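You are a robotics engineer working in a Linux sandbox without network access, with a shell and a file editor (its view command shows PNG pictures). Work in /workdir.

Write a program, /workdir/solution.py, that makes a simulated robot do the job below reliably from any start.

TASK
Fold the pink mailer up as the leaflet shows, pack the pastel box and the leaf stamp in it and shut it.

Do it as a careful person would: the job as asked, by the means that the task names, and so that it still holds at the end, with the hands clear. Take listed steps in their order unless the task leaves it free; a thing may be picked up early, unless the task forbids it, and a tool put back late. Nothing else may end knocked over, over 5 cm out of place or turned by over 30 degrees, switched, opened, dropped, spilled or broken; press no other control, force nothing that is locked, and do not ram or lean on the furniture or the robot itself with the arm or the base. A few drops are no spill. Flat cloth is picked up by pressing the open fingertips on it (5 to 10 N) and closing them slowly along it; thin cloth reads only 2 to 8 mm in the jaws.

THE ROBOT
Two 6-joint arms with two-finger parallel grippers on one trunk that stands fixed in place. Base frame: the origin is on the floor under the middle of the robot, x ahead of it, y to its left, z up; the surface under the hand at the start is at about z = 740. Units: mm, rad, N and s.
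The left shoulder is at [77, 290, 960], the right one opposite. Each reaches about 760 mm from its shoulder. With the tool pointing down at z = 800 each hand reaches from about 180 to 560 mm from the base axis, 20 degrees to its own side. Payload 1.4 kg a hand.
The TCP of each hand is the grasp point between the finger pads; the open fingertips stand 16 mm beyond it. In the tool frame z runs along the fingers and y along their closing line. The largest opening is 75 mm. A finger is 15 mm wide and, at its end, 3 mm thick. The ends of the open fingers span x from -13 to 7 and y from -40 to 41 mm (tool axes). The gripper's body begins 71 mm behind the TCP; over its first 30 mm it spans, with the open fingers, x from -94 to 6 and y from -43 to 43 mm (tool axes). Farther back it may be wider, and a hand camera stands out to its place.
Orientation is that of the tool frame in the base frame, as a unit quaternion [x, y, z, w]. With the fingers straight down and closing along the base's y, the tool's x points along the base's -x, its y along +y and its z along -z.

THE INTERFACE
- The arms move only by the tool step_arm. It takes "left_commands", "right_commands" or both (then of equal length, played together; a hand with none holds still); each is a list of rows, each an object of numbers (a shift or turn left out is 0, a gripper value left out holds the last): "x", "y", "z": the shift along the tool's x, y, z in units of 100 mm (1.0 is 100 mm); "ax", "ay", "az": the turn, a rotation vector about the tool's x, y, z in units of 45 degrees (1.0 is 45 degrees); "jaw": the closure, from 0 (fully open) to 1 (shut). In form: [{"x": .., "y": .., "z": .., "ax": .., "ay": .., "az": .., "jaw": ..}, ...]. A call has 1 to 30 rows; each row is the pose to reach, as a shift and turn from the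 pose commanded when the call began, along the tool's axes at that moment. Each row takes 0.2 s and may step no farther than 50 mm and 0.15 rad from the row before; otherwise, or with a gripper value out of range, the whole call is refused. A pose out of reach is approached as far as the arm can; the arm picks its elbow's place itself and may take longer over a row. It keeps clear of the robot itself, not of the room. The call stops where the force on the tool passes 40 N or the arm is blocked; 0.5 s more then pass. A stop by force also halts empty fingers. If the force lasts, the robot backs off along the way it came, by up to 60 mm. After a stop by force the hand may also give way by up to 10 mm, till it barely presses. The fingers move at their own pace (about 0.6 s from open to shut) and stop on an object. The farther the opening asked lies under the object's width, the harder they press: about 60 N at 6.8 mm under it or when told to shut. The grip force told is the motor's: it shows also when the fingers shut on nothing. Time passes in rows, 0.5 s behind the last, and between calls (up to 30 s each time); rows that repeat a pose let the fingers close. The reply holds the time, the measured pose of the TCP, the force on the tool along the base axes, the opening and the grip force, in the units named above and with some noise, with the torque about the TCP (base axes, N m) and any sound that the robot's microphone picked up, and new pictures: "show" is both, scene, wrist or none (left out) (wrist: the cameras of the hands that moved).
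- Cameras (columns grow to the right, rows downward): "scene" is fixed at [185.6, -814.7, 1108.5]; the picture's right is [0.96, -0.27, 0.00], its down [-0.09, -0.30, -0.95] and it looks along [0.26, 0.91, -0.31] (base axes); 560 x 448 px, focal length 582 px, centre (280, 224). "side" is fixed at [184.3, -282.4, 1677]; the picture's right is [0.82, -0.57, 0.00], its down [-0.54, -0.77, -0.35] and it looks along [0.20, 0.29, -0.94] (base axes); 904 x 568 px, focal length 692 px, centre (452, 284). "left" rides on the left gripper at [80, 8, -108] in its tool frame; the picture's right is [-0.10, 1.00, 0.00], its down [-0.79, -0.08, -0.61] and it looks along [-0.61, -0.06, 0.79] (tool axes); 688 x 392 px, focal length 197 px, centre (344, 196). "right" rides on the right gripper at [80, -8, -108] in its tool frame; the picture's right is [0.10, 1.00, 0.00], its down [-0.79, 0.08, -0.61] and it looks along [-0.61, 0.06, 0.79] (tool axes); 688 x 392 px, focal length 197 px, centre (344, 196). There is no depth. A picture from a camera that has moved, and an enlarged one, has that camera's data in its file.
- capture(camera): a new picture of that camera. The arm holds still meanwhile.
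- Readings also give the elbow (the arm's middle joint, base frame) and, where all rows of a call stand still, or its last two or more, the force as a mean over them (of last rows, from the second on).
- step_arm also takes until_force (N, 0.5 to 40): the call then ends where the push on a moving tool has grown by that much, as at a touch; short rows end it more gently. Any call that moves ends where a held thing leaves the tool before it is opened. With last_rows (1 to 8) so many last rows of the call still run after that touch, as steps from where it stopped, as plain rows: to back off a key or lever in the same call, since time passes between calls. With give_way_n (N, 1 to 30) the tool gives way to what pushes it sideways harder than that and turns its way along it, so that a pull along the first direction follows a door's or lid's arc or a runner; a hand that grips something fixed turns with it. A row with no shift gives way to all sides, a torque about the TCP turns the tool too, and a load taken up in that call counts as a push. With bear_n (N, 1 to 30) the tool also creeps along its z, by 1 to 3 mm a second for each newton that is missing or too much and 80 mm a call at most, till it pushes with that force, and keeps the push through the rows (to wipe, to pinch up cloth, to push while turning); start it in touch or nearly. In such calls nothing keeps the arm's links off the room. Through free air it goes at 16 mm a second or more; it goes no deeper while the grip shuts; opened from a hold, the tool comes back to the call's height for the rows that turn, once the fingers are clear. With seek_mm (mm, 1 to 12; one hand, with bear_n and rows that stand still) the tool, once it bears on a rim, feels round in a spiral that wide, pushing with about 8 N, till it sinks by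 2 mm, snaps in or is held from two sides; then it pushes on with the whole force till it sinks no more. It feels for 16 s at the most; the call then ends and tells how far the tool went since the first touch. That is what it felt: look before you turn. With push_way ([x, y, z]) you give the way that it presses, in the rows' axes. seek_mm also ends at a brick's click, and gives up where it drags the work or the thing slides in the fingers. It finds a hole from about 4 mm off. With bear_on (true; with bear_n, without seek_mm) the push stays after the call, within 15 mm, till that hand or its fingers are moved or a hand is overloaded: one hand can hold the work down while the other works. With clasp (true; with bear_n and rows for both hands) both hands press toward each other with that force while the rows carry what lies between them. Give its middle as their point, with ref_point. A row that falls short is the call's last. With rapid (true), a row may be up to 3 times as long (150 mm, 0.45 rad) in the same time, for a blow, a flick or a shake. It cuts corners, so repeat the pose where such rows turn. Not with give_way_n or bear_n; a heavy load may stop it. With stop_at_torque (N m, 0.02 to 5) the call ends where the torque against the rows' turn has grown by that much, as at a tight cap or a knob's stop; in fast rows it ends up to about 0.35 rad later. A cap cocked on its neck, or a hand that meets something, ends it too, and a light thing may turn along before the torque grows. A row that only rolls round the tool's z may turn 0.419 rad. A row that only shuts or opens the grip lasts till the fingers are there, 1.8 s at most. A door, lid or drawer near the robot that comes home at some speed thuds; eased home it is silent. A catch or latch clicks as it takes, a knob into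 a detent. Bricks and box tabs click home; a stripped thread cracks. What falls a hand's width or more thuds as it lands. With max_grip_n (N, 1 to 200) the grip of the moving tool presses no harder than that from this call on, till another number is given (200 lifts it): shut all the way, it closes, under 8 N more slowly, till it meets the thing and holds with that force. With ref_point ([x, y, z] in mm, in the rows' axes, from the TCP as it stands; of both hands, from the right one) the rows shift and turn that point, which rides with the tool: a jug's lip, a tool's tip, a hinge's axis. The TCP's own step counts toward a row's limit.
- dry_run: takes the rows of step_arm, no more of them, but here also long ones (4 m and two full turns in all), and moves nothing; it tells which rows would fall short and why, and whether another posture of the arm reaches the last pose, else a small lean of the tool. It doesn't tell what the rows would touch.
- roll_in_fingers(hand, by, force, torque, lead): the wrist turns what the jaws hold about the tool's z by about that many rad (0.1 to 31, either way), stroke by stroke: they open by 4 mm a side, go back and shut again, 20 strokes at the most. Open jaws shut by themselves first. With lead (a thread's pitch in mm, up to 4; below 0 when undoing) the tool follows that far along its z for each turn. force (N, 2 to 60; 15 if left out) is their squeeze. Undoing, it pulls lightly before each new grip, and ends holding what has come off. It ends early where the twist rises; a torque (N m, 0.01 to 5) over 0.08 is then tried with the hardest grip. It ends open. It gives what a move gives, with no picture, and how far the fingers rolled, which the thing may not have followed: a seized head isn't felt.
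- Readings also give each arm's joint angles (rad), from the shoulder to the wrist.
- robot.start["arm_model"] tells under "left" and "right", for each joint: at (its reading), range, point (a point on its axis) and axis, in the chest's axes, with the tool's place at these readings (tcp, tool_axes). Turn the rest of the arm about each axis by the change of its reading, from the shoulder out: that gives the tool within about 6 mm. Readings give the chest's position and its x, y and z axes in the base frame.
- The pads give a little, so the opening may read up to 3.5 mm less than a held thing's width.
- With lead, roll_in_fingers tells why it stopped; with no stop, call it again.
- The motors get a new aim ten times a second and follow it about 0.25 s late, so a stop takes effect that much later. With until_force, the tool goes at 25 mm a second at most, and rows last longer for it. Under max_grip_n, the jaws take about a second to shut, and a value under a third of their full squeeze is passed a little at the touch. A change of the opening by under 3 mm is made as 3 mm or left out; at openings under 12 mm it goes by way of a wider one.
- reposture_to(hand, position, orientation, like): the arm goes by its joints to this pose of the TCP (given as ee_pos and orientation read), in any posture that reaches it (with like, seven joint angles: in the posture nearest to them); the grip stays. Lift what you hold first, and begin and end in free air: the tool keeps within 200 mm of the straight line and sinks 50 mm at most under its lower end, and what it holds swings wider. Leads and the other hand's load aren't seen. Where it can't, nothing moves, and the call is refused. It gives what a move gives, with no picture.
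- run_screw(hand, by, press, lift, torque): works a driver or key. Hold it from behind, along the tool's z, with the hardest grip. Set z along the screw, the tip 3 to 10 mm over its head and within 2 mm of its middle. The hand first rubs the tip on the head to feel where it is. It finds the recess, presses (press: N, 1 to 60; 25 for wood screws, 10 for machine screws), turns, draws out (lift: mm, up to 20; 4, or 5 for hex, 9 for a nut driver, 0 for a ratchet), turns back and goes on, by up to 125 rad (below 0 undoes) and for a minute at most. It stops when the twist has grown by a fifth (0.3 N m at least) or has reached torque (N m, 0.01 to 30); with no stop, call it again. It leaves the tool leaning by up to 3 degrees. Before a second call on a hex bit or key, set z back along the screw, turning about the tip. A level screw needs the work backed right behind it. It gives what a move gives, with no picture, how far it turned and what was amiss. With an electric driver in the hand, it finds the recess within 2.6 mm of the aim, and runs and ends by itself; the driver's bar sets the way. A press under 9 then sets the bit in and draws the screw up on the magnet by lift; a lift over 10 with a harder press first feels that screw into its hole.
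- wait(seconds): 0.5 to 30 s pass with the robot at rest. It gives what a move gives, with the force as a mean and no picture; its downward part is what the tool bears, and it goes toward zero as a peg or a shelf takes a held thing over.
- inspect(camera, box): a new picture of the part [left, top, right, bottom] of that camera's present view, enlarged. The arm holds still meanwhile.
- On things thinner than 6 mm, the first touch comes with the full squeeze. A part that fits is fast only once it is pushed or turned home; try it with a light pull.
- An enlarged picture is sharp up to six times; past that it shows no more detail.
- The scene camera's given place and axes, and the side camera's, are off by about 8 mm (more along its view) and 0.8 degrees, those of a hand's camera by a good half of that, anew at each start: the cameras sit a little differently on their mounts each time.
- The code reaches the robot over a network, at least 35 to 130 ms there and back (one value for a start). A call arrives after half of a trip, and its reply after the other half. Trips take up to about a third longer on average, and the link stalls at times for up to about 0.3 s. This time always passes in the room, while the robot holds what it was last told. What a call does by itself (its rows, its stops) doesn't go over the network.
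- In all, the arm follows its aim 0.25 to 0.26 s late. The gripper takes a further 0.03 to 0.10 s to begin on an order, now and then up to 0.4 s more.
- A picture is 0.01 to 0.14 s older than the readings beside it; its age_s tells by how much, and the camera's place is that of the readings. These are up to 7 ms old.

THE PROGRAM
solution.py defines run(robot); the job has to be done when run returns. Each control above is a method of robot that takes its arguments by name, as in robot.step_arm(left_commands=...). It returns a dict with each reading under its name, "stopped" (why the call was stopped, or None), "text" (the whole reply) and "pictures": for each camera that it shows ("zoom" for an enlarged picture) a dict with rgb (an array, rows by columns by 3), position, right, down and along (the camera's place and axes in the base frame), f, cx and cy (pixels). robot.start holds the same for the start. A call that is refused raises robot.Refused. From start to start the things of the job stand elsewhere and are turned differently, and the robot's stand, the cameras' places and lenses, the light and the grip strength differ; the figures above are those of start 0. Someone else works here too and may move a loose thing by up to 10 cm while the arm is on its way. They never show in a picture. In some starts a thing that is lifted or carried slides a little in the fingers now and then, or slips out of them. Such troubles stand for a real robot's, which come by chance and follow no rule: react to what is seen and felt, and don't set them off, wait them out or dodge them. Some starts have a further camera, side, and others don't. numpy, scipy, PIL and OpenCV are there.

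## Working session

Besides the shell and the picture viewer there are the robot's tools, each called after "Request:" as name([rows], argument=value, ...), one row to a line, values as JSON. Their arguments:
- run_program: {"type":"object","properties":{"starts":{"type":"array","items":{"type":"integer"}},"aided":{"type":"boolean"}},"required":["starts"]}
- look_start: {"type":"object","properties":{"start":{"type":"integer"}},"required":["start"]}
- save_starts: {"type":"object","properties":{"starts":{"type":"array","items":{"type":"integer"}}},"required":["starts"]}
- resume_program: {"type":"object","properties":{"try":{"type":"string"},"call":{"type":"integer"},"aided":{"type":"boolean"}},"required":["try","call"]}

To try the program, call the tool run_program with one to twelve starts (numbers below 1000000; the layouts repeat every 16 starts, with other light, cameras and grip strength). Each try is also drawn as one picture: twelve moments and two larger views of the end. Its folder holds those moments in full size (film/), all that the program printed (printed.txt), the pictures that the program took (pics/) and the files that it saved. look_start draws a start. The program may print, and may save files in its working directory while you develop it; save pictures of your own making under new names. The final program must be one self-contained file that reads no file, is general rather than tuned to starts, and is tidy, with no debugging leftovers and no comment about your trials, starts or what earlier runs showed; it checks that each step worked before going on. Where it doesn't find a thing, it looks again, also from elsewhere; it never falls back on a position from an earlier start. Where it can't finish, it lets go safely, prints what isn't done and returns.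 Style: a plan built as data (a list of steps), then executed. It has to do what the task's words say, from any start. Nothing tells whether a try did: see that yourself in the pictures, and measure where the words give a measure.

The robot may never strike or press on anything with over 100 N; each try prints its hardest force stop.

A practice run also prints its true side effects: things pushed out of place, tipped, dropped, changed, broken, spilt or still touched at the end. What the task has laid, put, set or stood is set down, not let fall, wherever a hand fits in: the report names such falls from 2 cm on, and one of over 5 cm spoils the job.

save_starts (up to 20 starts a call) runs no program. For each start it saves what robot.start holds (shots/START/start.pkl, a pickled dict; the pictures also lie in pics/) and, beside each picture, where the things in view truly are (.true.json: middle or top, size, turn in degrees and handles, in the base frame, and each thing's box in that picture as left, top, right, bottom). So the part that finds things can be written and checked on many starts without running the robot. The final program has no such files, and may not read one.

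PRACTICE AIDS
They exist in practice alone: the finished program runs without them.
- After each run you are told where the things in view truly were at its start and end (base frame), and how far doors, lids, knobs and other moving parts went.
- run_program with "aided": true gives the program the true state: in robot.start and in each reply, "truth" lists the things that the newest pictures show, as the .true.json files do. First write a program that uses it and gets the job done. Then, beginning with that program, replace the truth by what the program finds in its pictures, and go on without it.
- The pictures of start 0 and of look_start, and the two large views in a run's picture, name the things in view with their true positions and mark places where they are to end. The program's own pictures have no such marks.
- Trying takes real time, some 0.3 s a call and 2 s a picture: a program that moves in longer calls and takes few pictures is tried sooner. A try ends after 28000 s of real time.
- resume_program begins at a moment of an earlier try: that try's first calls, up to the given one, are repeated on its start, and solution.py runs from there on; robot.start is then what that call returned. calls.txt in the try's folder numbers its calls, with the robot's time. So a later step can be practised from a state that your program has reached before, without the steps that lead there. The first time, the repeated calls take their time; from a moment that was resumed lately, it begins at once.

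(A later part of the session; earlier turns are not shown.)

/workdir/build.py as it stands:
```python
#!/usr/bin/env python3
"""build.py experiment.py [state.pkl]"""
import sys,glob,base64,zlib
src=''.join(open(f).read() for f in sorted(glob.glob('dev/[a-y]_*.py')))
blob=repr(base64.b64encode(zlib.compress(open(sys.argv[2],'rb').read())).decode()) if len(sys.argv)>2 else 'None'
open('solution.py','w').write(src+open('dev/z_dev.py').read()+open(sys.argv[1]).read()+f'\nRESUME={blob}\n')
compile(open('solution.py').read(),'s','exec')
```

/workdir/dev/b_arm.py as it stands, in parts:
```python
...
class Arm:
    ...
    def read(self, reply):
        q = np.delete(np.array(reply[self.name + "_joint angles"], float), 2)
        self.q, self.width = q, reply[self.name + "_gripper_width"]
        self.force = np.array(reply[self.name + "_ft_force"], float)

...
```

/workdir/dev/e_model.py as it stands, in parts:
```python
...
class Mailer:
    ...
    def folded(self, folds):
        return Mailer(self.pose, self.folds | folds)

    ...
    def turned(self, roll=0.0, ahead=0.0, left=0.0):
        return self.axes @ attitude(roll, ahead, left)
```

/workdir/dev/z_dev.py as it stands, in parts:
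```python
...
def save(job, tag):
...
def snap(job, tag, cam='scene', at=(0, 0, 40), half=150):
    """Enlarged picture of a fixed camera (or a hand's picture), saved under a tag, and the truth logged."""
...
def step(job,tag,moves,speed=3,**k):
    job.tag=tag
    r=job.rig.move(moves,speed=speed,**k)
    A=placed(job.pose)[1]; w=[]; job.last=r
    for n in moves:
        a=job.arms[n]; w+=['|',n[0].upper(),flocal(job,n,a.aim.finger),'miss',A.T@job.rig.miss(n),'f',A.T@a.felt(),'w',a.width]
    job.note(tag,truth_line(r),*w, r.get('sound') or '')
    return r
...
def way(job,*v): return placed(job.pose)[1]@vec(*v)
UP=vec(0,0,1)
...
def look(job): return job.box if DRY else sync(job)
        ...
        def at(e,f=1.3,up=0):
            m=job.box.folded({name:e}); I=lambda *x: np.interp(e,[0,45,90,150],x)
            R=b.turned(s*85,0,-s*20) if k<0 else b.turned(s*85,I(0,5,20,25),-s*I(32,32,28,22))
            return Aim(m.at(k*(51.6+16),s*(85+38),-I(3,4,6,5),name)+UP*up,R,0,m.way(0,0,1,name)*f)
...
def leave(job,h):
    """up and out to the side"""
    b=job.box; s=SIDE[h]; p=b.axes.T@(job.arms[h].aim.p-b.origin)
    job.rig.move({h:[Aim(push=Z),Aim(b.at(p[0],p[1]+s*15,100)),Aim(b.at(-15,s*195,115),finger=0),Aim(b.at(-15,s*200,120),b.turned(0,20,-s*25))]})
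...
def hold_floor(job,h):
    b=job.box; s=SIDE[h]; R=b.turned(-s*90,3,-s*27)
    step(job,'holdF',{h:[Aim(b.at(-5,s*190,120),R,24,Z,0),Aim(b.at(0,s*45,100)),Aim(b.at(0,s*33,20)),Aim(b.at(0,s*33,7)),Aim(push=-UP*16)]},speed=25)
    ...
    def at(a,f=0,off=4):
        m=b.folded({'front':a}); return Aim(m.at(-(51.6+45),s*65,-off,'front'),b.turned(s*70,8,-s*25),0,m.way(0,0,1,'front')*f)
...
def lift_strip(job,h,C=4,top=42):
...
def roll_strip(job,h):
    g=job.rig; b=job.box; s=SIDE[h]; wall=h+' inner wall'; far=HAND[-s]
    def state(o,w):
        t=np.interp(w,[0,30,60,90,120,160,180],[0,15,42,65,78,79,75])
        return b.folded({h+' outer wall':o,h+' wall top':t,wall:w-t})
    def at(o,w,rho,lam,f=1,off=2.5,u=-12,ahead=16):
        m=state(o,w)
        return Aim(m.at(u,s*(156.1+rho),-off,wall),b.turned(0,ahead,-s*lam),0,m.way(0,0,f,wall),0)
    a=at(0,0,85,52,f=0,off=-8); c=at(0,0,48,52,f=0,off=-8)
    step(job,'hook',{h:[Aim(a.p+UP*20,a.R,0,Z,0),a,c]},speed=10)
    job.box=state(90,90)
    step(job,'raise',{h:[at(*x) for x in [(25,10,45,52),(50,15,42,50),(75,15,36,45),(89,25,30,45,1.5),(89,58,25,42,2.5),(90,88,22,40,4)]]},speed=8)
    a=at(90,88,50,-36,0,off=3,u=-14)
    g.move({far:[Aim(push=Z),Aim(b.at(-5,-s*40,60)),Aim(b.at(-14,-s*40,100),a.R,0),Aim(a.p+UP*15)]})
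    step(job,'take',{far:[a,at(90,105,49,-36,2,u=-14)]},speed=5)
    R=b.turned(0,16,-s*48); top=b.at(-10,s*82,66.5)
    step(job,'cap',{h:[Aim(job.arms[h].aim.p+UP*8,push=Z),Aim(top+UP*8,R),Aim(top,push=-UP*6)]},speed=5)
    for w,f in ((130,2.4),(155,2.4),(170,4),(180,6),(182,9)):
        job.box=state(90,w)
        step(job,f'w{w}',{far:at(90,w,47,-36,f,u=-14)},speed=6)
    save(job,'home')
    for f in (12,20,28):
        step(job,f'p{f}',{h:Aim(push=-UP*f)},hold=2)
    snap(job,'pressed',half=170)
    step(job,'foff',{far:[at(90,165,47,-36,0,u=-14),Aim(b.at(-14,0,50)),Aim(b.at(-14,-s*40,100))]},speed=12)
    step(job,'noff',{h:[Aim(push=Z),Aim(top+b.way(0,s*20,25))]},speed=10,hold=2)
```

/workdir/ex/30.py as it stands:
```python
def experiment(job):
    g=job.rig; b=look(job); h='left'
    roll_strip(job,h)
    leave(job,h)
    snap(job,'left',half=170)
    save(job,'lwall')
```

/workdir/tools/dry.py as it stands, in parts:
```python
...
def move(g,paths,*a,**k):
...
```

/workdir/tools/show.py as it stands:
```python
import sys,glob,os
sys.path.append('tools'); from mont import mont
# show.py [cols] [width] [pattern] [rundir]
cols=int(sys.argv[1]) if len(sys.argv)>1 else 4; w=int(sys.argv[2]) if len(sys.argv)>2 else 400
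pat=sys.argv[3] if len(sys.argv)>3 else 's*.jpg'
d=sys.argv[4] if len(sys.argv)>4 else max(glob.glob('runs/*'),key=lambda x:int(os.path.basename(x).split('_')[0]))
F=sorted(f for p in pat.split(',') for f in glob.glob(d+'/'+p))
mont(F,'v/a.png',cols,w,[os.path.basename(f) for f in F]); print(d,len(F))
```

Request:
resume_program(try="043_start3", call=219, aided=true)

```text
start 3: the program ran to its end; ended at 793 s after 19 calls; force stops 0; side effects: none; picture: runs/050_start3/film.png
truly, at the start (base frame, mm): pink mailer middle [375.0, -65.0, 741.0], turned -95.0 degrees; pastel box middle [371.0, 290.0, 749.0], turned -29.0 degrees; pink mailer inside top [379.0, -66.0, 743.0], turned -95.0 degrees; leaf stamp middle [412.0, -328.0, 749.0], turned -77.0 degrees; pink mailer right wall top middle [363.0, -218.0, 741.0], turned to -0.0 degrees (shut 90.0, open 0.0); pink mailer right outer wall middle [365.0, -184.0, 741.0], turned to -0.0 degrees (shut 90.0, open 0.0); pink mailer right inner wall middle [360.0, -251.0, 741.0], turned to -0.0 degrees (shut 90.0, open 0.0); pink mailer right front ear middle [286.0, -166.0, 741.0], turned to -0.0 degrees (shut 90.0, open 0.0); pink mailer left front ear middle [303.0, 48.0, 741.0], turned to -0.0 degrees (shut 90.0, open 0.0); pink mailer left inner wall middle [389.0, 120.0, 741.0], turned to -0.0 degrees (shut 90.0, open 0.0); pink mailer left wall top middle [387.0, 87.0, 741.0], turned to -0.0 degrees (shut 90.0, open 0.0); pink mailer left outer wall middle [384.0, 53.0, 741.0], turned to -0.0 degrees (shut 90.0, open 0.0); pink mailer right back ear middle [447.0, -179.0, 741.0], turned to 0.0 degrees (shut 90.0, open 0.0); pink mailer front wall middle [293.0, -59.0, 741.0],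 turned to 0.0 degrees (shut 90.0, open 0.0); pink mailer left back ear middle [463.0, 35.0, 741.0], turned to 0.0 degrees (shut 90.0, open 0.0); pink mailer back wall middle [457.0, -72.0, 741.0], turned to -0.0 degrees (shut 90.0, open 0.0)
truly, at the end (base frame, mm): pink mailer middle [395.0, -33.0, 741.0], turned -91.0 degrees; pastel box middle [371.0, 290.0, 749.0], turned -29.0 degrees; pink mailer inside top [399.0, -33.0, 743.0], turned -91.0 degrees; leaf stamp middle [412.0, -328.0, 749.0], turned -77.0 degrees; pink mailer right front ear middle [360.0, -118.0, 774.0], turned to 89.1 degrees (shut 90.0, open 0.0); pink mailer right lid wing middle [457.0, -131.0, 852.0], turned to 23.0 degrees (shut 90.0, open 0.0); pink mailer lid middle [467.0, -34.0, 851.0], turned to -0.3 degrees (shut 90.0, open 0.0); pink mailer front wall middle [339.0, -32.0, 771.0], turned to 81.6 degrees (shut 90.0, open 0.0); pink mailer right back ear middle [428.0, -119.0, 774.0], turned to 87.5 degrees (shut 90.0, open 0.0); pink mailer back wall middle [452.0, -34.0, 772.0], turned to 79.4 degrees (shut 90.0, open 0.0); pink mailer left wall top middle [397.0, 93.0, 793.0], turned to 45.4 degrees (shut 90.0, open 0.0); pink mailer left inner wall middle [396.0, 66.0, 809.0], turned to 56.2 degrees (shut 90.0, open 0.0); pink mailer tuck flap middle [482.0, -34.0, 926.0], turned to -0.7 degrees (shut 90.0, open 0.0); pink mailer right outer wall middle [393.0, -152.0, 742.0], turned to 0.0 degrees (shut 90.0, open 0.0); pink mailer left lid wing middle [468.0, 65.0, 851.0], turned to 1.1 degrees (shut 90.0, open 0.0); pink mailer left front ear middle [363.0, 52.0, 774.0], turned to 90.2 degrees (shut 90.0, open 0.0)
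truly, parts that move: pink mailer right wall top turns from 90 (shut) to 0 (open) degrees: -0 at the start, -0 to 1.3 on the way, 1.2 at the end; pink mailer right outer wall turns from 90 (shut) to 0 (open) degrees: -0 at the start, -0 to 0.2 on the way, 0 at the end; pink mailer right inner wall turns from 90 (shut) to 0 (open) degrees: -0 at the start, -0 to -0 on the way, -0 at the end; pink mailer right front ear turns from 90 (shut) to 0 (open) degrees: -0 at the start, -0 to 89.3 on the way, 89.1 at the end; pink mailer left front ear turns from 90 (shut) to 0 (open) degrees: -0 at the start, -0 to 98.7 on the way, 90.2 at the end; pink mailer left inner wall turns from 90 (shut) to 0 (open) degrees: -0 at the start, -0 to 98.1 on the way, 56.2 at the end; pink mailer left wall top turns from 90 (shut) to 0 (open) degrees: -0 at the start, -0 to 79.3 on the way, 45.4 at the end; pink mailer left outer wall turns from 90 (shut) to 0 (open) degrees: -0 at the start, -0 to 91.5 on the way, 51.6 at the end
```

```bash
cd /workdir && ./lg; python3 tools/show.py 2 600
```

```text
[221] hook M395,-27 -1 B=79.4 F=81.7 lfe=90.1 lo=13.5 rbe=87.6 rfe=89.3 rw=26.4 | L [-13.2 203. 9.3] miss [-1.2 -1.1 1.3] f [-0.5 0.7 0.3] w 0.0 
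[222] raise M395,-27 -1 B=79.3 F=81.5 lbe=97.4 lfe=98.7 li=13.0 lo=91.5 lt=71.4 rbe=87.6 rfe=89.3 | L [-12.7 60.8 69. ] miss [-0.7 0.4 -1.3] f [-0. 0.3 -2.7] w 0.0 
[224] take M395,-26 -1 B=80.0 F=81.5 lbe=98.4 lfe=94.7 li=25.6 lo=90.7 lt=79.1 rbe=87.6 rfe=89.2 rw=26.3 | R [-13.9 33. 55.3] miss [0.1 -0.5 -0.5] f [-0.4 -0. -1.4] w 0.0 
[225] cap M395,-26 -1 B=80.2 F=81.6 lbe=99.2 lfe=95.2 li=25.6 lo=90.7 lt=79.3 rbe=87.6 rfe=89.2 rw=26.3 | L [-13.6 83.8 66.2] miss [-3.6 1.8 -0.3] f [0.9 -1.6 -7.1] w 0.0 
[226] w130 M395,-26 -1 B=80.3 F=81.6 lbe=98.0 lfe=95.2 li=50.9 lo=91.0 lt=77.1 rbe=87.6 rfe=89.2 | R [-15.1 41.7 36.4] miss [-1.1 -1.4 -0.4] f [0.2 2. -1.9] w 0.0 
[227] w155 M395,-26 -1 B=80.4 F=81.6 lbe=96.0 lfe=95.2 li=77.4 lo=91.0 lt=75.7 rbe=87.6 rfe=89.2 | R [-14.9 58. 23.9] miss [-0.9 -0.2 1. ] f [0.5 2.9 -2. ] w 0.0 
[228] w170 M395,-26 -1 B=80.5 F=81.6 lbe=93.8 lfe=93.3 li=93.9 lo=90.7 lt=75.1 rbe=87.6 rfe=89.2 | R [-14.7 70.7 21.1] miss [-0.7 1.1 2.7] f [0.4 4.4 -2. ] w 0.0 
[229] w180 M396,-25 -2 B=80.7 F=81.6 lbe=93.1 lfe=92.4 li=96.4 lo=90.6 lt=73.9 rbe=87.6 rfe=89.2 | R [-13.4 74.7 21.6] miss [0.6 -3. 4.4] f [1. 9.4 -4.5] w 0.0 
[230] w182 M396,-23 -2 B=80.8 F=81.6 lbe=92.9 lfe=92.2 li=97.6 lo=90.6 lt=73.2 rbe=87.6 rfe=89.2 | R [-12.5 78.3 22.8] miss [1.5 -1.1 5.6] f [1. 11.8 -2.8] w 0.0 
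[231] p12 M396,-23 -2 B=80.9 F=81.6 lbe=93.1 lfe=92.3 li=98.1 lo=90.6 lt=72.9 rbe=87.6 rfe=89.2 | L [-13. 87. 65.1] miss [-3. 5. -1.4] f [1.1 -3.8 -15.3] w 0.0 
[232] p20 M396,-23 -2 B=81.0 F=81.6 lbe=92.6 lfe=91.9 li=97.9 lo=90.5 lt=73.2 rbe=87.6 rfe=89.2 | L [-14.5 87.9 62.7] miss [-4.5 5.9 -3.8] f [1.3 -4. -23. ] w 0.0 
[233] p28 M396,-23 -2 B=81.0 F=81.6 lbe=91.5 lfe=90.8 li=96.9 lo=90.0 lt=74.2 rbe=87.6 rfe=89.2 | L [-18.7 89.8 56.8] miss [-8.7 7.8 -9.7] f [1.3 -3.8 -30.4] w 0.0 
[234] pressed M396,-23 -2 B=81.0 F=81.6 lbe=91.5 lfe=90.7 li=96.9 lo=90.0 lt=74.2 rbe=87.6 rfe=89.2 | L [-18.7 89.8 56.8] R [-12. 78.2 22.2]
[235] foff M396,-23 -2 B=81.3 F=81.6 lbe=90.9 lfe=90.2 li=94.2 lo=89.7 lt=76.1 rbe=87.6 rfe=89.2 rw=23.0 | R [-15. -38.7 99.8] miss [-1. 1.3 -0.2] f [-0.4 -1.4 1.8] w 0.0 
[236] noff M395,-33 -1 B=79.4 F=81.6 lbe=87.3 lfe=90.2 li=56.2 lo=51.6 lt=45.4 rbe=87.5 rfe=89.1 rw=23.0 | L [-10.4 101.1 92. ] miss [-0.4 -0.9 0.5] f [-0. 0.6 0.5] w 0.0 
[238] left M395,-33 -1 B=79.4 F=81.6 lfe=90.2 li=56.2 lt=45.4 rbe=87.5 rfe=89.1 rw=23.0 | L [-14.1 199.2 122.6] R [-13.6 -39. 100.8]
runs/050_start3
runs/050_start3 2
```

View /workdir/v/a.png

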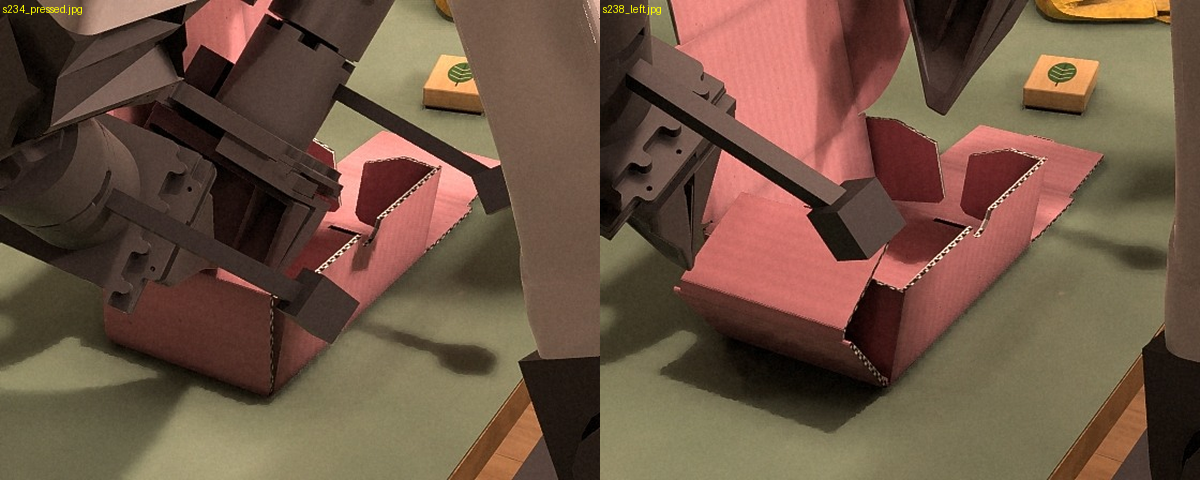

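```bash
cd /workdir && python3 - <<'E'
s=open('dev/z_dev.py').read()
s=s[:s.index("    for w,f in ((130,2.4),(155,2.4),(170,4)")]+'''    job.box=state(90,160)
    step(job,'w160',{far:[at(90,w,48,-36,2.4,u=-8) for w in (125,145,160)]},speed=6)
    save(job,'w160')
    seat(job,h)
def seat(job,h):
    g=job.rig; b=job.box; s=SIDE[h]; far=HAND[-s]; top=b.at(-10,s*82,66.5)
    R=job.arms[far].aim.R; low=-np.sign(R[:,1]@b.way(0,s,0)); foot=b.at(-8,s*54,5.5)
    step(job,'foot',{far:[Aim(foot+UP*3,R,9,b.way(0,s*2,-1),low),Aim(foot,push=b.way(0,s*1,-6)),Aim(push=-UP*20)]},speed=4,hold=2)
    step(job,'ease',{h:Aim(top+UP*2,push=Z)})
    job.box=b.folded({h+' inner wall':100})
    for gap in (20,27,31,34):
        step(job,f'gap{gap}',{far:Aim(foot,gap=gap)},hold=2)
    save(job,'home')
    for f in (8,16,25):
        step(job,f'p{f}',{h:Aim(top,push=-UP*f)},hold=2)
    snap(job,'pressed',half=170)
    step(job,'foff',{far:[Aim(foot,gap=10),Aim(push=Z),Aim(b.at(-14,0,50),finger=0),Aim(b.at(-14,-s*40,100))]},speed=12)
    step(job,'noff',{h:[Aim(push=Z),Aim(top+b.way(0,s*20,25))]},speed=10,hold=2)
'''
open('dev/z_dev.py','w').write(s)
E
./build.py ex/30.py runs/043_start3/st_lifted_219.pkl && python3 tools/dry.py | cut -c1-170
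```

```text
222 raise: room 0.94 r3 hands 28 beam 97 table 27 
223 take: room 1.0 r3 hands 23 beam 95 table 70 
224 cap: room 0.83 l3 hands 28 beam 100 table 76 r:linner wall=4@d21
225 w160: room 1.01 r3 hands 31 beam 97 table 34 r:lid=-1@d66
226 foot: room 1.07 r3 hands 32 beam 101 table 20 r:lid=-1@d66
228 gap20: room 1.07 r3 hands 25 beam 101 table 20 r:lid=-1@d66
229 gap27: room 1.08 r3 hands 18 beam 101 table 20 r:lid=-1@d66
230 gap31: room 1.09 r3 hands 14 beam 101 table 20 r:lid=-1@d66
231 gap34: room 1.09 r3 hands 12 beam 100 table 20 r:lid=-1@d66
232 p8: room 0.83 l3 hands 11 beam 103 table 76 
233 p16: room 0.83 l3 hands 11 beam 103 table 76 
234 p25: room 0.83 l3 hands 11 beam 103 table 76 
dry ok 239
```

Request:
resume_program(try="043_start3", call=219, aided=true)

```text
start 3: the program ran to its end; ended at 799 s after 21 calls; force stops 0; side effects: none; picture: runs/051_start3/film.png
truly, at the start (base frame, mm): pink mailer middle [375.0, -65.0, 741.0], turned -95.0 degrees; pastel box middle [371.0, 290.0, 749.0], turned -29.0 degrees; pink mailer inside top [379.0, -66.0, 743.0], turned -95.0 degrees; leaf stamp middle [412.0, -328.0, 749.0], turned -77.0 degrees; pink mailer right wall top middle [363.0, -218.0, 741.0], turned to -0.0 degrees (shut 90.0, open 0.0); pink mailer right outer wall middle [365.0, -184.0, 741.0], turned to -0.0 degrees (shut 90.0, open 0.0); pink mailer right inner wall middle [360.0, -251.0, 741.0], turned to -0.0 degrees (shut 90.0, open 0.0); pink mailer right front ear middle [286.0, -166.0, 741.0], turned to -0.0 degrees (shut 90.0, open 0.0); pink mailer left front ear middle [303.0, 48.0, 741.0], turned to -0.0 degrees (shut 90.0, open 0.0); pink mailer left inner wall middle [389.0,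 120.0, 741.0], turned to -0.0 degrees (shut 90.0, open 0.0); pink mailer left wall top middle [387.0, 87.0, 741.0], turned to -0.0 degrees (shut 90.0, open 0.0); pink mailer left outer wall middle [384.0, 53.0, 741.0], turned to -0.0 degrees (shut 90.0, open 0.0); pink mailer right back ear middle [447.0, -179.0, 741.0], turned to 0.0 degrees (shut 90.0, open 0.0); pink mailer front wall middle [293.0, -59.0, 741.0], turned to 0.0 degrees (shut 90.0, open 0.0); pink mailer left back ear middle [463.0, 35.0, 741.0], turned to 0.0 degrees (shut 90.0, open 0.0); pink mailer back wall middle [457.0, -72.0, 741.0], turned to -0.0 degrees (shut 90.0, open 0.0)
truly, at the end (base frame, mm): pink mailer middle [395.0, -32.0, 741.0], turned -90.0 degrees; pastel box middle [371.0, 290.0, 749.0], turned -29.0 degrees; pink mailer inside top [399.0, -32.0, 743.0], turned -90.0 degrees; leaf stamp middle [412.0, -328.0, 749.0], turned -77.0 degrees; pink mailer right front ear middle [362.0, -117.0, 774.0], turned to 89.2 degrees (shut 90.0, open 0.0); pink mailer right lid wing middle [459.0, -129.0, 852.0], turned to 26.3 degrees (shut 90.0, open 0.0); pink mailer lid middle [468.0, -32.0, 850.0], turned to -1.3 degrees (shut 90.0, open 0.0); pink mailer front wall middle [339.0, -32.0, 771.0], turned to 81.6 degrees (shut 90.0, open 0.0); pink mailer right back ear middle [430.0, -118.0, 774.0], turned to 87.5 degrees (shut 90.0, open 0.0); pink mailer back wall middle [452.0, -32.0, 772.0], turned to 79.3 degrees (shut 90.0, open 0.0); pink mailer left wall top middle [395.0, 94.0, 793.0], turned to 44.9 degrees (shut 90.0, open 0.0); pink mailer left inner wall middle [395.0, 66.0, 805.0], turned to 65.7 degrees (shut 90.0, open 0.0); pink mailer right outer wall middle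 [395.0, -151.0, 742.0], turned to 0.0 degrees (shut 90.0, open 0.0); pink mailer tuck flap middle [484.0, -32.0, 925.0], turned to -0.7 degrees (shut 90.0, open 0.0); pink mailer left lid wing middle [468.0, 68.0, 850.0], turned to 1.0 degrees (shut 90.0, open 0.0); pink mailer left front ear middle [361.0, 53.0, 774.0], turned to 90.2 degrees (shut 90.0, open 0.0)
truly, parts that move: pink mailer right wall top turns from 90 (shut) to 0 (open) degrees: -0 at the start, -0 to 1.3 on the way, 1.2 at the end; pink mailer right outer wall turns from 90 (shut) to 0 (open) degrees: -0 at the start, -0 to 0.2 on the way, 0 at the end; pink mailer right inner wall turns from 90 (shut) to 0 (open) degrees: -0 at the start, -0 to -0 on the way, -0 at the end; pink mailer right front ear turns from 90 (shut) to 0 (open) degrees: -0 at the start, -0 to 89.3 on the way, 89.2 at the end; pink mailer left front ear turns from 90 (shut) to 0 (open) degrees: -0 at the start, -0 to 96.9 on the way, 90.2 at the end; pink mailer left inner wall turns from 90 (shut) to 0 (open) degrees: -0 at the start, -0 to 112.7 on the way, 65.7 at the end; pink mailer left wall top turns from 90 (shut) to 0 (open) degrees: -0 at the start, -0 to 78.6 on the way, 44.9 at the end; pink mailer left outer wall turns from 90 (shut) to 0 (open) degrees: -0 at the start, -0 to 91.3 on the way, 51.3 at the end
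```

```bash
cd /workdir && ./lg | tail -16
```

```text
[225] cap M395,-27 -1 B=80.0 F=81.6 lbe=97.7 lfe=93.3 li=26.3 lo=90.4 lt=78.6 rbe=87.6 rfe=89.2 rw=26.3 | L [-13.1 83.8 66.6] miss [-3.1 1.8 0.1] f [0.5 -0.9 -6.3] w 0.0 
[226] w160 M395,-27 -1 B=80.2 F=81.6 lbe=94.2 lfe=92.6 li=84.1 lo=90.6 lt=74.8 rbe=87.6 rfe=89.2 | R [-10.3 61.1 20.2] miss [-2.3 -0.3 0.1] f [0.7 3.1 -1.9] w 0.0 
[227] foot M395,-27 -1 B=80.3 F=81.7 lbe=93.0 lfe=91.2 li=89.3 lo=90.3 lt=73.3 rbe=87.6 rfe=89.2 | R [-17.3 50.2 0.9] miss [-9.2 -4.2 -4.9] f [0.6 -0.1 -19. ] w 8.0 
[228] ease M395,-27 -1 B=80.2 F=81.6 lbe=89.2 lfe=89.2 li=89.4 lo=88.8 lt=73.3 rbe=87.6 rfe=89.2 | L [-14.6 83.2 68.6] miss [-4.6 1.2 0.1] f [1. -1.7 -1.9] w 0.0 
[229] gap20 M395,-27 -1 B=80.2 F=81.6 lbe=89.2 lfe=89.3 li=96.4 lo=89.2 lt=73.8 rbe=87.6 rfe=89.2 | R [-16.4 50.9 1.5] miss [-8.2 -3.5 -4.4] f [1.1 0.5 -19.5] w 18.9 
[230] gap27 M395,-27 -1 B=80.1 F=81.6 lbe=89.4 lfe=89.4 li=105.0 lo=89.5 lt=70.3 rbe=87.6 rfe=89.2 | R [-16.3 51. 1.9] miss [-8. -3.7 -4.3] f [1.2 1. -20.5] w 25.0 
[231] gap31 M395,-27 -1 B=80.2 F=81.6 lbe=89.9 lfe=89.5 li=110.5 lo=90.0 lt=69.4 rbe=87.6 rfe=89.2 | R [-15.9 50.7 1.7] miss [-7.5 -3.8 -4.4] f [1.2 1.1 -20.6] w 29.4 
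[232] gap34 M395,-27 -1 B=80.3 F=81.6 lbe=89.5 lfe=89.4 li=111.5 lo=89.9 lt=68.5 rbe=87.6 rfe=89.2 | R [-16.9 50.8 1.3] miss [-8.4 -4.7 -5.4] f [1.2 1.1 -20.7] w 30.1 
[233] p8 M396,-27 -1 B=80.4 F=81.6 lbe=89.5 lfe=89.5 li=112.7 lo=90.0 lt=67.3 rbe=87.6 rfe=89.2 | L [-14.3 83.3 67. ] miss [-4.3 1.3 0.5] f [1.2 -2. -9.8] w 0.0 
[234] p16 M396,-27 -1 B=80.5 F=81.6 lbe=89.5 lfe=89.5 li=112.6 lo=90.0 lt=67.3 rbe=87.6 rfe=89.2 | L [-15.7 84.1 65.1] miss [-5.7 2.1 -1.4] f [1. -1.8 -17.6] w 0.0 
[235] p25 M396,-27 -1 B=80.6 F=81.6 lbe=89.5 lfe=89.5 li=112.2 lo=90.0 lt=67.8 rbe=87.6 rfe=89.2 | L [-20.5 86. 58.5] miss [-10.5 4. -8. ] f [1.1 -1.6 -26.1] w 0.0 
[236] pressed M396,-27 -1 B=80.6 F=81.6 lbe=89.5 lfe=89.5 li=112.2 lo=90.0 lt=67.8 rbe=87.6 rfe=89.2 | L [-20.5 86. 58.5] R [-17. 62.9 9.9]
[237] foff M396,-27 -1 B=81.2 F=81.6 lbe=89.5 lfe=89.6 li=65.8 lo=90.0 lt=71.2 rbe=87.6 rfe=89.2 rw=26.3 | R [-13.7 -40.2 99.9] miss [0.3 -0.2 -0.1] f [0.1 0.2 -0.1] w 10.2 
[238] noff M395,-32 0 B=79.3 F=81.6 lbe=87.3 lfe=90.2 li=65.7 lo=51.3 lt=44.9 rbe=87.5 rfe=89.2 rw=26.3 | L [-11.4 100.6 92.8] miss [-1.4 -1.4 1.3] f [0.2 0.5 0.1] w 0.0 
[240] left M395,-32 0 B=79.3 F=81.6 lfe=90.2 li=65.7 lt=44.9 rbe=87.5 rfe=89.2 rw=26.3 | L [-15. 199.6 121.3] R [-12.8 -40.3 100.4]
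runs/051_start3
```

```bash
cd /workdir && python3 - <<'E'
s=open('dev/z_dev.py').read()
s=s[:s.index("def seat")]+'''def seat(job,h):
    g=job.rig; b=job.box; s=SIDE[h]; far=HAND[-s]; top=b.at(-32,s*76,66.5)
    R=job.arms[far].aim.R; low=-np.sign(R[:,1]@b.way(0,s,0)); foot=b.at(-8,s*54,5.5)
    step(job,'foot',{far:[Aim(foot+UP*3,R,9,b.way(0,s*2,-1),low),Aim(foot,push=b.way(0,s*1,-6)),Aim(push=-UP*20)]},speed=4,hold=2)
    step(job,'ease',{h:[Aim(job.arms[h].aim.p+UP*8,push=Z),Aim(top+UP*7,b.turned(0,8,-s*58))]},speed=8)
    job.box=b.folded({h+' inner wall':100})
    step(job,f'gap',{far:[Aim(foot,gap=x) for x in (15,21,27,33)]},hold=2)
    step(job,f'relax',{far:Aim(foot,push=b.way(0,s*1,-6))},hold=2)
    save(job,'home')
    for f in (4,12,20,28):
        step(job,f'p{f}',{h:Aim(top,push=-UP*f)},hold=2)
    snap(job,'pressed',half=170)
    step(job,'foff',{far:[Aim(foot,gap=10),Aim(push=Z),Aim(b.at(-14,0,50),finger=0),Aim(b.at(-14,-s*40,100))]},speed=12)
    step(job,'noff',{h:[Aim(push=Z),Aim(top+b.way(0,s*20,25))]},speed=10,hold=2)
'''
open('dev/z_dev.py','w').write(s)
E
cat > ex/34.py <<'E'
def experiment(job):
    g=job.rig; b=look(job); h='left'
    seat(job,h)
    leave(job,h)
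    snap(job,'left',half=170)
    save(job,'lwall')
E
./build.py ex/34.py runs/051_start3/st_w160_226.pkl && python3 tools/dry.py | cut -c1-170
```

```text
227 foot: room 1.07 r3 hands 32 beam 101 table 20 r:lid=-1@d66
229 gap: room 1.07 r3 hands 9 beam 100 table 20 r:lid=-1@d66
230 relax: room 1.09 r3 hands 9 beam 100 table 20 r:lid=-1@d66
231 p4: room 0.65 l5 hands 8 beam 97 table 73 
232 p12: room 0.65 l5 hands 8 beam 97 table 73 
233 p20: room 0.65 l5 hands 8 beam 97 table 73 
234 p28: room 0.65 l5 hands 8 beam 97 table 73 
236 foff: room 0.91 r3 hands 29 beam 95 table 20 
dry ok 239
```

Request:
resume_program(try="051_start3", call=226, aided=true)

```text
start 3: the program ran to its end; ended at 801 s after 14 calls; force stops 0; side effects: none; picture: runs/052_start3/film.png
truly, at the start (base frame, mm): pink mailer middle [375.0, -65.0, 741.0], turned -95.0 degrees; pastel box middle [371.0, 290.0, 749.0], turned -29.0 degrees; pink mailer inside top [379.0, -66.0, 743.0], turned -95.0 degrees; leaf stamp middle [412.0, -328.0, 749.0], turned -77.0 degrees; pink mailer right wall top middle [363.0, -218.0, 741.0], turned to -0.0 degrees (shut 90.0, open 0.0); pink mailer right outer wall middle [365.0, -184.0, 741.0], turned to -0.0 degrees (shut 90.0, open 0.0); pink mailer right inner wall middle [360.0, -251.0, 741.0], turned to -0.0 degrees (shut 90.0, open 0.0); pink mailer right front ear middle [286.0, -166.0, 741.0], turned to -0.0 degrees (shut 90.0, open 0.0); pink mailer left front ear middle [303.0, 48.0, 741.0], turned to -0.0 degrees (shut 90.0, open 0.0); pink mailer left inner wall middle [389.0, 120.0, 741.0], turned to -0.0 degrees (shut 90.0, open 0.0); pink mailer left wall top middle [387.0, 87.0, 741.0], turned to -0.0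 degrees (shut 90.0, open 0.0); pink mailer left outer wall middle [384.0, 53.0, 741.0], turned to -0.0 degrees (shut 90.0, open 0.0); pink mailer right back ear middle [447.0, -179.0, 741.0], turned to 0.0 degrees (shut 90.0, open 0.0); pink mailer front wall middle [293.0, -59.0, 741.0], turned to 0.0 degrees (shut 90.0, open 0.0); pink mailer left back ear middle [463.0, 35.0, 741.0], turned to 0.0 degrees (shut 90.0, open 0.0); pink mailer back wall middle [457.0, -72.0, 741.0], turned to -0.0 degrees (shut 90.0, open 0.0)
truly, at the end (base frame, mm): pink mailer middle [396.0, -26.0, 741.0], turned -91.0 degrees; pastel box middle [371.0, 290.0, 749.0], turned -29.0 degrees; pink mailer inside top [400.0, -26.0, 743.0], turned -91.0 degrees; leaf stamp middle [412.0, -328.0, 749.0], turned -77.0 degrees; pink mailer right front ear middle [362.0, -111.0, 773.0], turned to 89.2 degrees (shut 90.0, open 0.0); pink mailer right lid wing middle [453.0, -124.0, 853.0], turned to 26.3 degrees (shut 90.0, open 0.0); pink mailer lid middle [464.0, -27.0, 851.0], turned to -1.5 degrees (shut 90.0, open 0.0); pink mailer right back ear middle [428.0, -113.0, 773.0], turned to 87.5 degrees (shut 90.0, open 0.0); pink mailer front wall middle [341.0, -26.0, 771.0], turned to 82.3 degrees (shut 90.0, open 0.0); pink mailer back wall middle [452.0, -27.0, 772.0], turned to 82.2 degrees (shut 90.0, open 0.0); pink mailer tuck flap middle [477.0, -27.0, 927.0], turned to -0.7 degrees (shut 90.0, open 0.0); pink mailer right outer wall middle [395.0, -145.0, 742.0], turned to 0.2 degrees (shut 90.0, open 0.0); pink mailer left lid wing middle [465.0, 72.0, 851.0], turned to 1.0 degrees (shut 90.0, open 0.0); pink mailer left wall top middle [397.0, 59.0, 803.0], turned to 78.3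 degrees (shut 90.0, open 0.0); pink mailer right wall top middle [395.0, -179.0, 742.0], turned to 0.9 degrees (shut 90.0, open 0.0); pink mailer left inner wall middle [397.0, 55.0, 774.0], turned to 100.9 degrees (shut 90.0, open 0.0)
truly, parts that move: pink mailer right wall top turns from 90 (shut) to 0 (open) degrees: -0 at the start, -0 to 1.3 on the way, 0.9 at the end; pink mailer right outer wall turns from 90 (shut) to 0 (open) degrees: -0 at the start, -0 to 0.3 on the way, 0.2 at the end; pink mailer right inner wall turns from 90 (shut) to 0 (open) degrees: -0 at the start, -0 to -0 on the way, -0 at the end; pink mailer right front ear turns from 90 (shut) to 0 (open) degrees: -0 at the start, -0 to 89.3 on the way, 89.2 at the end; pink mailer left front ear turns from 90 (shut) to 0 (open) degrees: -0 at the start, -0 to 96.9 on the way, 89.4 at the end; pink mailer left inner wall turns from 90 (shut) to 0 (open) degrees: -0 at the start, -0 to 113.2 on the way, 100.9 at the end; pink mailer left wall top turns from 90 (shut) to 0 (open) degrees: -0 at the start, -0 to 78.8 on the way, 78.3 at the end; pink mailer left outer wall turns from 90 (shut) to 0 (open) degrees: -0 at the start, -0 to 91.3 on the way, 89.6 at the end
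```

```bash
cd /workdir && ./lg | tail -16
```

```text
[228] foot M395,-27 -1 B=80.4 F=81.6 lbe=92.9 lfe=91.2 li=89.3 lo=90.2 lt=73.5 rbe=87.6 rfe=89.2 | R [-17.9 50.1 0.7] miss [-9.8 -4.2 -5.1] f [0.7 -0.1 -19.1] w 8.0 
[229] ease M395,-27 -1 B=80.3 F=81.6 lbe=89.2 lfe=89.2 li=89.3 lo=88.8 lt=73.5 rbe=87.6 rfe=89.2 | L [-34.3 76.7 73. ] miss [-2.3 0.7 -0.5] f [-0.1 -0.1 -0.3] w 0.0 
[230] gap M396,-27 -1 B=80.3 F=81.6 lbe=89.5 lfe=89.4 li=111.0 lo=89.9 lt=69.0 rbe=87.5 rfe=89.2 | R [-16.3 49.7 1.1] miss [-7.8 -5.2 -5.2] f [1.2 1.6 -22. ] w 30.7 
[231] relax M396,-27 -1 B=80.3 F=81.6 lbe=89.5 lfe=89.5 li=112.2 lo=90.0 lt=67.7 rbe=87.5 rfe=89.2 | R [-13.3 52. 4.6] miss [-4.9 -2.8 -1.5] f [1.2 2.7 -8.4] w 31.0 
[232] p4 M396,-27 -1 B=80.4 F=81.6 lbe=89.5 lfe=89.5 li=113.2 lo=90.0 lt=66.7 rbe=87.5 rfe=89.2 | L [-37.2 77.1 66.3] miss [-5.2 1.1 -0.2] f [0.8 -1. -4.5] w 0.0 
[233] p12 M396,-27 -1 B=80.5 F=81.6 lbe=89.5 lfe=89.5 li=113.2 lo=90.0 lt=66.7 rbe=87.5 rfe=89.2 | L [-36.8 77.8 64. ] miss [-4.8 1.8 -2.5] f [0.7 -0.8 -12. ] w 0.0 
[234] p20 M396,-27 -1 B=80.6 F=81.6 lbe=89.5 lfe=89.5 li=112.2 lo=90.0 lt=67.8 rbe=87.5 rfe=89.2 | L [-38.2 79. 62.3] miss [-6.2 3. -4.2] f [0.7 -1.6 -20.5] w 0.0 
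[235] p28 M396,-27 -1 B=80.8 F=81.6 lbe=89.4 lfe=89.5 li=110.5 lo=89.9 lt=69.5 rbe=87.5 rfe=89.2 | L [-41.8 80.6 56.2] miss [-9.8 4.6 -10.3] f [0.9 -1.5 -28. ] w 0.0 
[236] pressed M396,-27 -1 B=80.8 F=81.6 lbe=89.4 lfe=89.5 li=110.3 lo=89.9 lt=69.7 rbe=87.5 rfe=89.2 | L [-41.8 80.6 56.2] R [-13.7 64.7 14. ]
[237] foff M396,-26 -1 B=81.9 F=82.0 lbe=89.5 lfe=89.5 li=100.4 lo=90.0 lt=78.8 rbe=87.5 rfe=89.2 rw=26.3 | R [-13.8 -39.7 100.4] miss [0.2 0.3 0.4] f [0.1 0.2 -0.3] w 10.2 
[238] noff M396,-26 -1 B=82.2 F=82.3 lbe=89.4 lfe=89.4 li=100.9 lo=89.6 lt=78.3 rbe=87.5 rfe=89.2 rw=26.3 | L [-31.4 95.3 92.9] miss [0.6 -0.7 1.4] f [-0.3 0.8 0.4] w 0.0 
[240] left M396,-26 -1 B=82.2 F=82.3 li=100.9 lt=78.3 rbe=87.5 rfe=89.2 rw=26.3 | L [-15.4 199.5 121.5] R [-13.4 -39.6 100.7]
runs/052_start3
```

```bash
cd /workdir; python3 - <<'E'
s=open('dev/z_dev.py').read()
s=s[:s.index("    step(job,f'relax'")]+'''    step(job,'press',{h:[Aim(top,push=-UP*4),Aim(push=-UP*26)]},hold=1)
    step(job,'relax',{far:[Aim(foot,push=b.way(0,0,-6)),Aim(push=Z),Aim(foot+b.way(0,-s*8,1))]},speed=1.5)
    step(job,'foff',{far:[Aim(gap=0,finger=0),Aim(b.at(-14,0,50)),Aim(b.at(-14,-s*40,100))]},speed=15)
    step(job,'noff',{h:[Aim(push=Z),Aim(top+b.way(0,s*20,25))]},speed=10,hold=2)
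'''
open('dev/z_dev.py','w').write(s)
E
cat > ex/35.py <<'E'
def experiment(job):
    g=job.rig; b=look(job); h='right'
    job.box=b=b.folded({'left outer wall':90,'left wall top':78,'left inner wall':101})
    leave(job,h)
    hold_floor(job,'left')
    g.move({h:Aim(b.at(-15,-220,120),b.turned(0,10,25))})
    lift_strip(job,h); job.box=job.box.folded({h+' outer wall':14}); look(job)
    roll_strip(job,h)
    leave(job,h); leave(job,'left')
    snap(job,'both',half=170); look(job)
    save(job,'walls')
E
./build.py ex/35.py runs/052_start3/st_lwall_240.pkl && python3 tools/dry.py | cut -c1-170
```

```text
255 raise: room 0.59 r5 hands 49 beam 96 table 23 r:rwing=-0@d66
256 raise: room 1.04 l3 hands 28 beam 98 table 27 
257 take: room 1.14 l3 hands 23 beam 96 table 70 
258 cap: room 0.78 r3 hands 28 beam 97 table 76 l:rinner wall=4@d21 r:rwing=1@d60
259 w160: room 1.15 l3 hands 31 beam 97 table 34 l:lid=-1@d66
260 foot: room 1.22 l3 hands 32 beam 101 table 20 l:lid=-1@d72
261 ease: room 0.57 r5 hands 32 beam 92 table 80 r:rwing=3@d60
262 gap: room 1.23 l3 hands 9 beam 100 table 20 l:lid=-1@d72
263 press: room 0.57 r5 hands 8 beam 92 table 73 r:rwing=2@d60
264 relax: room 1.23 l3 hands 8 beam 100 table 20 l:lid=-1@d72
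265 foff: room 1.01 l3 hands 30 beam 97 table 30 
dry ok 269
```

Request:
resume_program(try="052_start3", call=240, aided=true)

```text
start 3: the program ran to its end; ended at 857 s after 21 calls; force stops 0; side effects: swap box right side is still touched; swap box right front ear is still touched; swap box lid is still touched; swap box right inner is still touched; picture: runs/053_start3/film.png
truly, at the start (base frame, mm): pink mailer middle [375.0, -65.0, 741.0], turned -95.0 degrees; pastel box middle [371.0, 290.0, 749.0], turned -29.0 degrees; pink mailer inside top [379.0, -66.0, 743.0], turned -95.0 degrees; leaf stamp middle [412.0, -328.0, 749.0], turned -77.0 degrees; pink mailer right wall top middle [363.0, -218.0, 741.0], turned to -0.0 degrees (shut 90.0, open 0.0); pink mailer right outer wall middle [365.0, -184.0, 741.0], turned to -0.0 degrees (shut 90.0, open 0.0); pink mailer right inner wall middle [360.0, -251.0, 741.0], turned to -0.0 degrees (shut 90.0, open 0.0); pink mailer right front ear middle [286.0, -166.0, 741.0], turned to -0.0 degrees (shut 90.0, open 0.0); pink mailer left front ear middle [303.0, 48.0, 741.0], turned to -0.0 degrees (shut 90.0, open 0.0); pink mailer left inner wall middle [389.0, 120.0, 741.0], turned to -0.0 degrees (shut 90.0, open 0.0); pink mailer left wall top middle [387.0, 87.0, 741.0], turned to -0.0 degrees (shut 90.0, open 0.0); pink mailer left outer wall middle [384.0, 53.0, 741.0], turned to -0.0 degrees (shut 90.0, open 0.0); pink mailer right back ear middle [447.0, -179.0, 741.0], turned to 0.0 degrees (shut 90.0, open 0.0); pink mailer front wall middle [293.0, -59.0, 741.0], turned to 0.0 degrees (shut 90.0, open 0.0); pink mailer left back ear middle [463.0, 35.0, 741.0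], turned to 0.0 degrees (shut 90.0, open 0.0); pink mailer back wall middle [457.0, -72.0, 741.0], turned to -0.0 degrees (shut 90.0, open 0.0)
truly, at the end (base frame, mm): pink mailer middle [407.0, 24.0, 742.0], turned -94.0 degrees; pastel box middle [371.0, 290.0, 749.0], turned -29.0 degrees; leaf stamp middle [412.0, -328.0, 749.0], turned -77.0 degrees; pink mailer right wall top middle [396.0, -116.0, 780.0], turned to 14.1 degrees (shut 90.0, open 0.0); pink mailer right outer wall middle [398.0, -89.0, 760.0], turned to 36.0 degrees (shut 90.0, open 0.0); pink mailer right inner wall middle [395.0, -132.0, 809.0], turned to 11.9 degrees (shut 90.0, open 0.0); pink mailer right front ear middle [372.0, -58.0, 770.0], turned to 92.2 degrees (shut 90.0, open 0.0); pink mailer right back ear middle [434.0, -65.0, 774.0], turned to 87.6 degrees (shut 90.0, open 0.0); pink mailer right lid wing middle [463.0, -76.0, 853.0], turned to 36.1 degrees (shut 90.0, open 0.0); pink mailer front wall middle [357.0, 28.0, 772.0], turned to 91.1 degrees (shut 90.0, open 0.0); pink mailer back wall middle [464.0, 19.0, 772.0], turned to 80.7 degrees (shut 90.0, open 0.0); pink mailer lid middle [482.0, 18.0, 850.0], turned to -6.9 degrees (shut 90.0, open 0.0); pink mailer left inner wall middle [414.0, 105.0, 775.0], turned to 105.7 degrees (shut 90.0, open 0.0); pink mailer left wall top middle [414.0, 108.0, 804.0], turned to 73.4 degrees (shut 90.0, open 0.0); pink mailer left front ear middle [386.0, 111.0, 770.0], turned to 89.5 degrees (shut 90.0, open 0.0); pink mailer left back ear middle [448.0, 106.0, 774.0], turned to 90.0 degrees (shut 90.0, open 0.0)
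truly, parts that move: pink mailer right wall top turns from 90 (shut) to 0 (open) degrees: -0 at the start, -0 to 14.1 on the way, 14.1 at the end; pink mailer right outer wall turns from 90 (shut) to 0 (open) degrees: -0 at the start, -0 to 96.3 on the way, 36 at the end; pink mailer right inner wall turns from 90 (shut) to 0 (open) degrees: -0 at the start, -7.8 to 12.4 on the way, 11.9 at the end; pink mailer right front ear turns from 90 (shut) to 0 (open) degrees: -0 at the start, -0 to 148.7 on the way, 92.2 at the end; pink mailer left front ear turns from 90 (shut) to 0 (open) degrees: -0 at the start, -0 to 92.6 on the way, 89.5 at the end; pink mailer left inner wall turns from 90 (shut) to 0 (open) degrees: -0 at the start, -0 to 113.2 on the way, 105.7 at the end; pink mailer left wall top turns from 90 (shut) to 0 (open) degrees: -0 at the start, -0 to 78.8 on the way, 73.4 at the end; pink mailer left outer wall turns from 90 (shut) to 0 (open) degrees: -0 at the start, -0 to 90.6 on the way, 89.6 at the end
n self.play({n: r + r[-1:] * hold for n, r in rows.items()}, **options)
           ~~~~~~~~~^^^^^^^^^^^^^^^^^^^^^^^^^^^^^^^^^^^^^^^^^^^^^^^^^^^^^^^^^^^^
  File "solution.py", line 321, in play
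    raise Trouble(reply["stopped"] or "a pose is out of reach")
<run_path>.Trouble: stopped in row 11 (left hand): the arm was blocked (hand on something outside); the commanded pose is now the measured one
```

```bash
cd /workdir && ./lg | sed 's/ lbe=[0-9.]*//; s/ lfe=[0-9.]*//'; python3 tools/show.py 1 700
```

```text
[244] holdF M396,-26 -1 B=82.2 F=82.3 li=101.0 lo=89.6 lt=78.2 rbe=87.5 rfe=89.2 | L [-4.3 35.8 4.1] miss [-4.3 2.8 -2.9] f [0.2 -0.2 -14.9] w 24.0 
[247] down M396,-26 -1 B=82.2 F=82.3 li=101.1 lo=89.6 lt=78.0 rfe=89.2 | R [-28.9 -225.6 0.4] miss [-4.7 0.2 -0.9] f [0.4 -0. -3.4] w 60.2 
[248] edge M396,-26 -1 B=82.2 F=82.3 li=101.2 lo=89.6 lt=78.0 rbe=87.5 rfe=89.2 | R [-28.5 -214.2 0.2] miss [-4.2 1.7 -0.8] f [0.5 3.7 -2.7] w 60.5 
[249] a5 M396,-26 -1 B=82.1 F=82.3 li=101.2 lo=89.6 lt=78.0 rbe=87.5 rfe=89.2 ri=2.2 ro=4.3 rt=2.6 | R [-27.7 -213.2 13.7] miss [-3.5 2.1 0.7] f [0.5 3.7 0.1] w 60.5 
[250] a15 M396,-26 -1 B=82.1 F=82.3 li=101.3 lo=89.6 lt=77.9 rbe=87.5 rfe=89.2 ri=7.1 ro=9.3 rt=7.8 | R [-28.4 -208.4 34.9] miss [-4.3 3.1 0.1] f [0.3 3.5 0.6] w 60.5 
[251] a28 M396,-26 -1 B=82.1 F=82.3 li=101.3 lo=89.6 lt=77.9 rbe=87.5 rfe=89.2 ri=11.8 ro=17.7 rt=12.8 | R [-28.3 -196.2 60. ] miss [-4.2 4.4 -1.3] f [0.5 3. 0.1] w 60.5 
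[252] a42 M396,-26 -1 B=82.1 F=82.3 li=101.4 lo=89.6 lt=77.8 rfe=89.2 ri=12.4 ro=31.8 rt=13.4 rw=26.3 | R [-28.1 -177.4 84.6] miss [-3.9 5.3 -1.8] f [0.2 2.1 -0.1] w 60.5 
[254] off M396,-26 -1 B=82.1 F=82.2 li=101.4 lo=89.6 lt=77.7 rfe=89.2 ro=12.7 | R [-23.4 -228.1 41.7] miss [0.6 2.4 1.5] f [-0. -0.2 0.4] w 60.2 
[255] hook M396,-26 -1 B=82.1 F=82.2 li=101.5 lo=89.6 lt=77.7 ro=12.7 | R [-12.5 -203.4 8.9] miss [-0.5 0.7 0.9] f [-0.4 -0.1 -0.2] w 0.0 
[256] raise M396,-26 -1 B=81.3 F=81.8 li=103.3 lo=89.6 lt=75.8 rfe=148.7 ri=-7.8 ro=96.3 rw=89.0 | R [-8.6 -82.1 68.1] miss [3.4 -21.8 -2.2] f [2.6 10.9 -11.5] w 0.0 
[258] take M403,48 -5 B=81.4 F=81.4 li=104.8 lt=74.2 rbe=87.7 rfe=89.4 ro=56.9 rw=47.0 | L [-20.9 -29.1 45.1] miss [-6.9 4.3 -10.8] f [-0.2 1.1 1.9] w 0.0 
[259] cap M402,49 -5 B=81.4 F=81.4 li=104.8 lt=74.2 rbe=87.7 rfe=89.4 ro=48.2 rw=47.0 | R [-21. -91.9 46.2] miss [-11. -9.9 -20.3] f [0.4 0.3 -1.3] w 0.0 
[260] w160 M404,26 -3 B=81.4 F=82.8 li=104.8 lt=74.2 rbe=87.6 rfe=87.3 ri=11.3 ro=37.4 rt=12.5 rw=37.1 | L [-3.7 -70. 33.4] miss [4.3 -8.6 13.3] f [0.4 -2.3 -2.6] w 0.0 
[261] TEXT stops so far: 1 / stopped in row 11 (left hand): the arm was blocked (hand on something outside); the commanded pose is now the measured one
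Traceback (most recent call last):
 File "solution.py", line 822, in run
 try: experiment(job)
 ~~~~~~~~~~^^^^^
 File "solution.py", line 988, in experiment
 roll_strip(job,h)
 ~~~~~~~~~~^^^^^^^
 File "solution.py", line 969, in roll_strip
 seat(job,h)
 ~~~~^^^^^^^
 File "solution.py", line 973, in seat
 step(job,'foot',{far:[Aim(foot+UP*3,R,9,b.way(0,s*2,-1),low),Aim(foot,push=b.way(0,s*1,-6)),Aim(push=-UP*20)]},speed=4,hold=2)
 ~~~~^^^^^^^^^^^^^^^^^^^^^^^^^^^^^^^^^^^^^^^^^^^^^^^^^^^^^^^^^^^^^^^^^^^^^^^^^^^^^^^^^^^^^^^^^^^^^^^^^^^^^^^^^^^^^^^^^^^^^^^^^^
 File "solution.py", line 826, in step
 r=job.rig.move(moves,speed=speed,**k)
 File "solution.py", line 294, in move
 return self.play({n: r + r[-1:] * hold for n, r in rows.items()}, **options)
 ~~~~~~~~~^^^^^^^^^^^^^^^^^^^^^^^^^^^^^^^^^^^^^^^^^^^^^^^^^^^^^^^^^^^^
 File "solution.py", line 321, in play
 raise Trouble(reply["stopped"] or "a pose is out of reach")
<run_path>.Trouble: stopped in row 11 (left hand): the arm was blocked (hand on something outside); the commanded pose is now the measured one

runs/053_start3Traceback (most recent call last):
  File "/workdir/tools/show.py", line 8, in <module>
    mont(F,'v/a.png',cols,w,[os.path.basename(f) for f in F]); print(d,len(F))
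    ~~~~^^^^^^^^^^^^^^^^^^^^^^^^^^^^^^^^^^^^^^^^^^^^^^^^^^^^^
  File "/workdir/tools/mont.py", line 6, in mont
    W=max(i.width for i in ims);H=max(i.height for i in ims)
ValueError: max() iterable argument is empty
```

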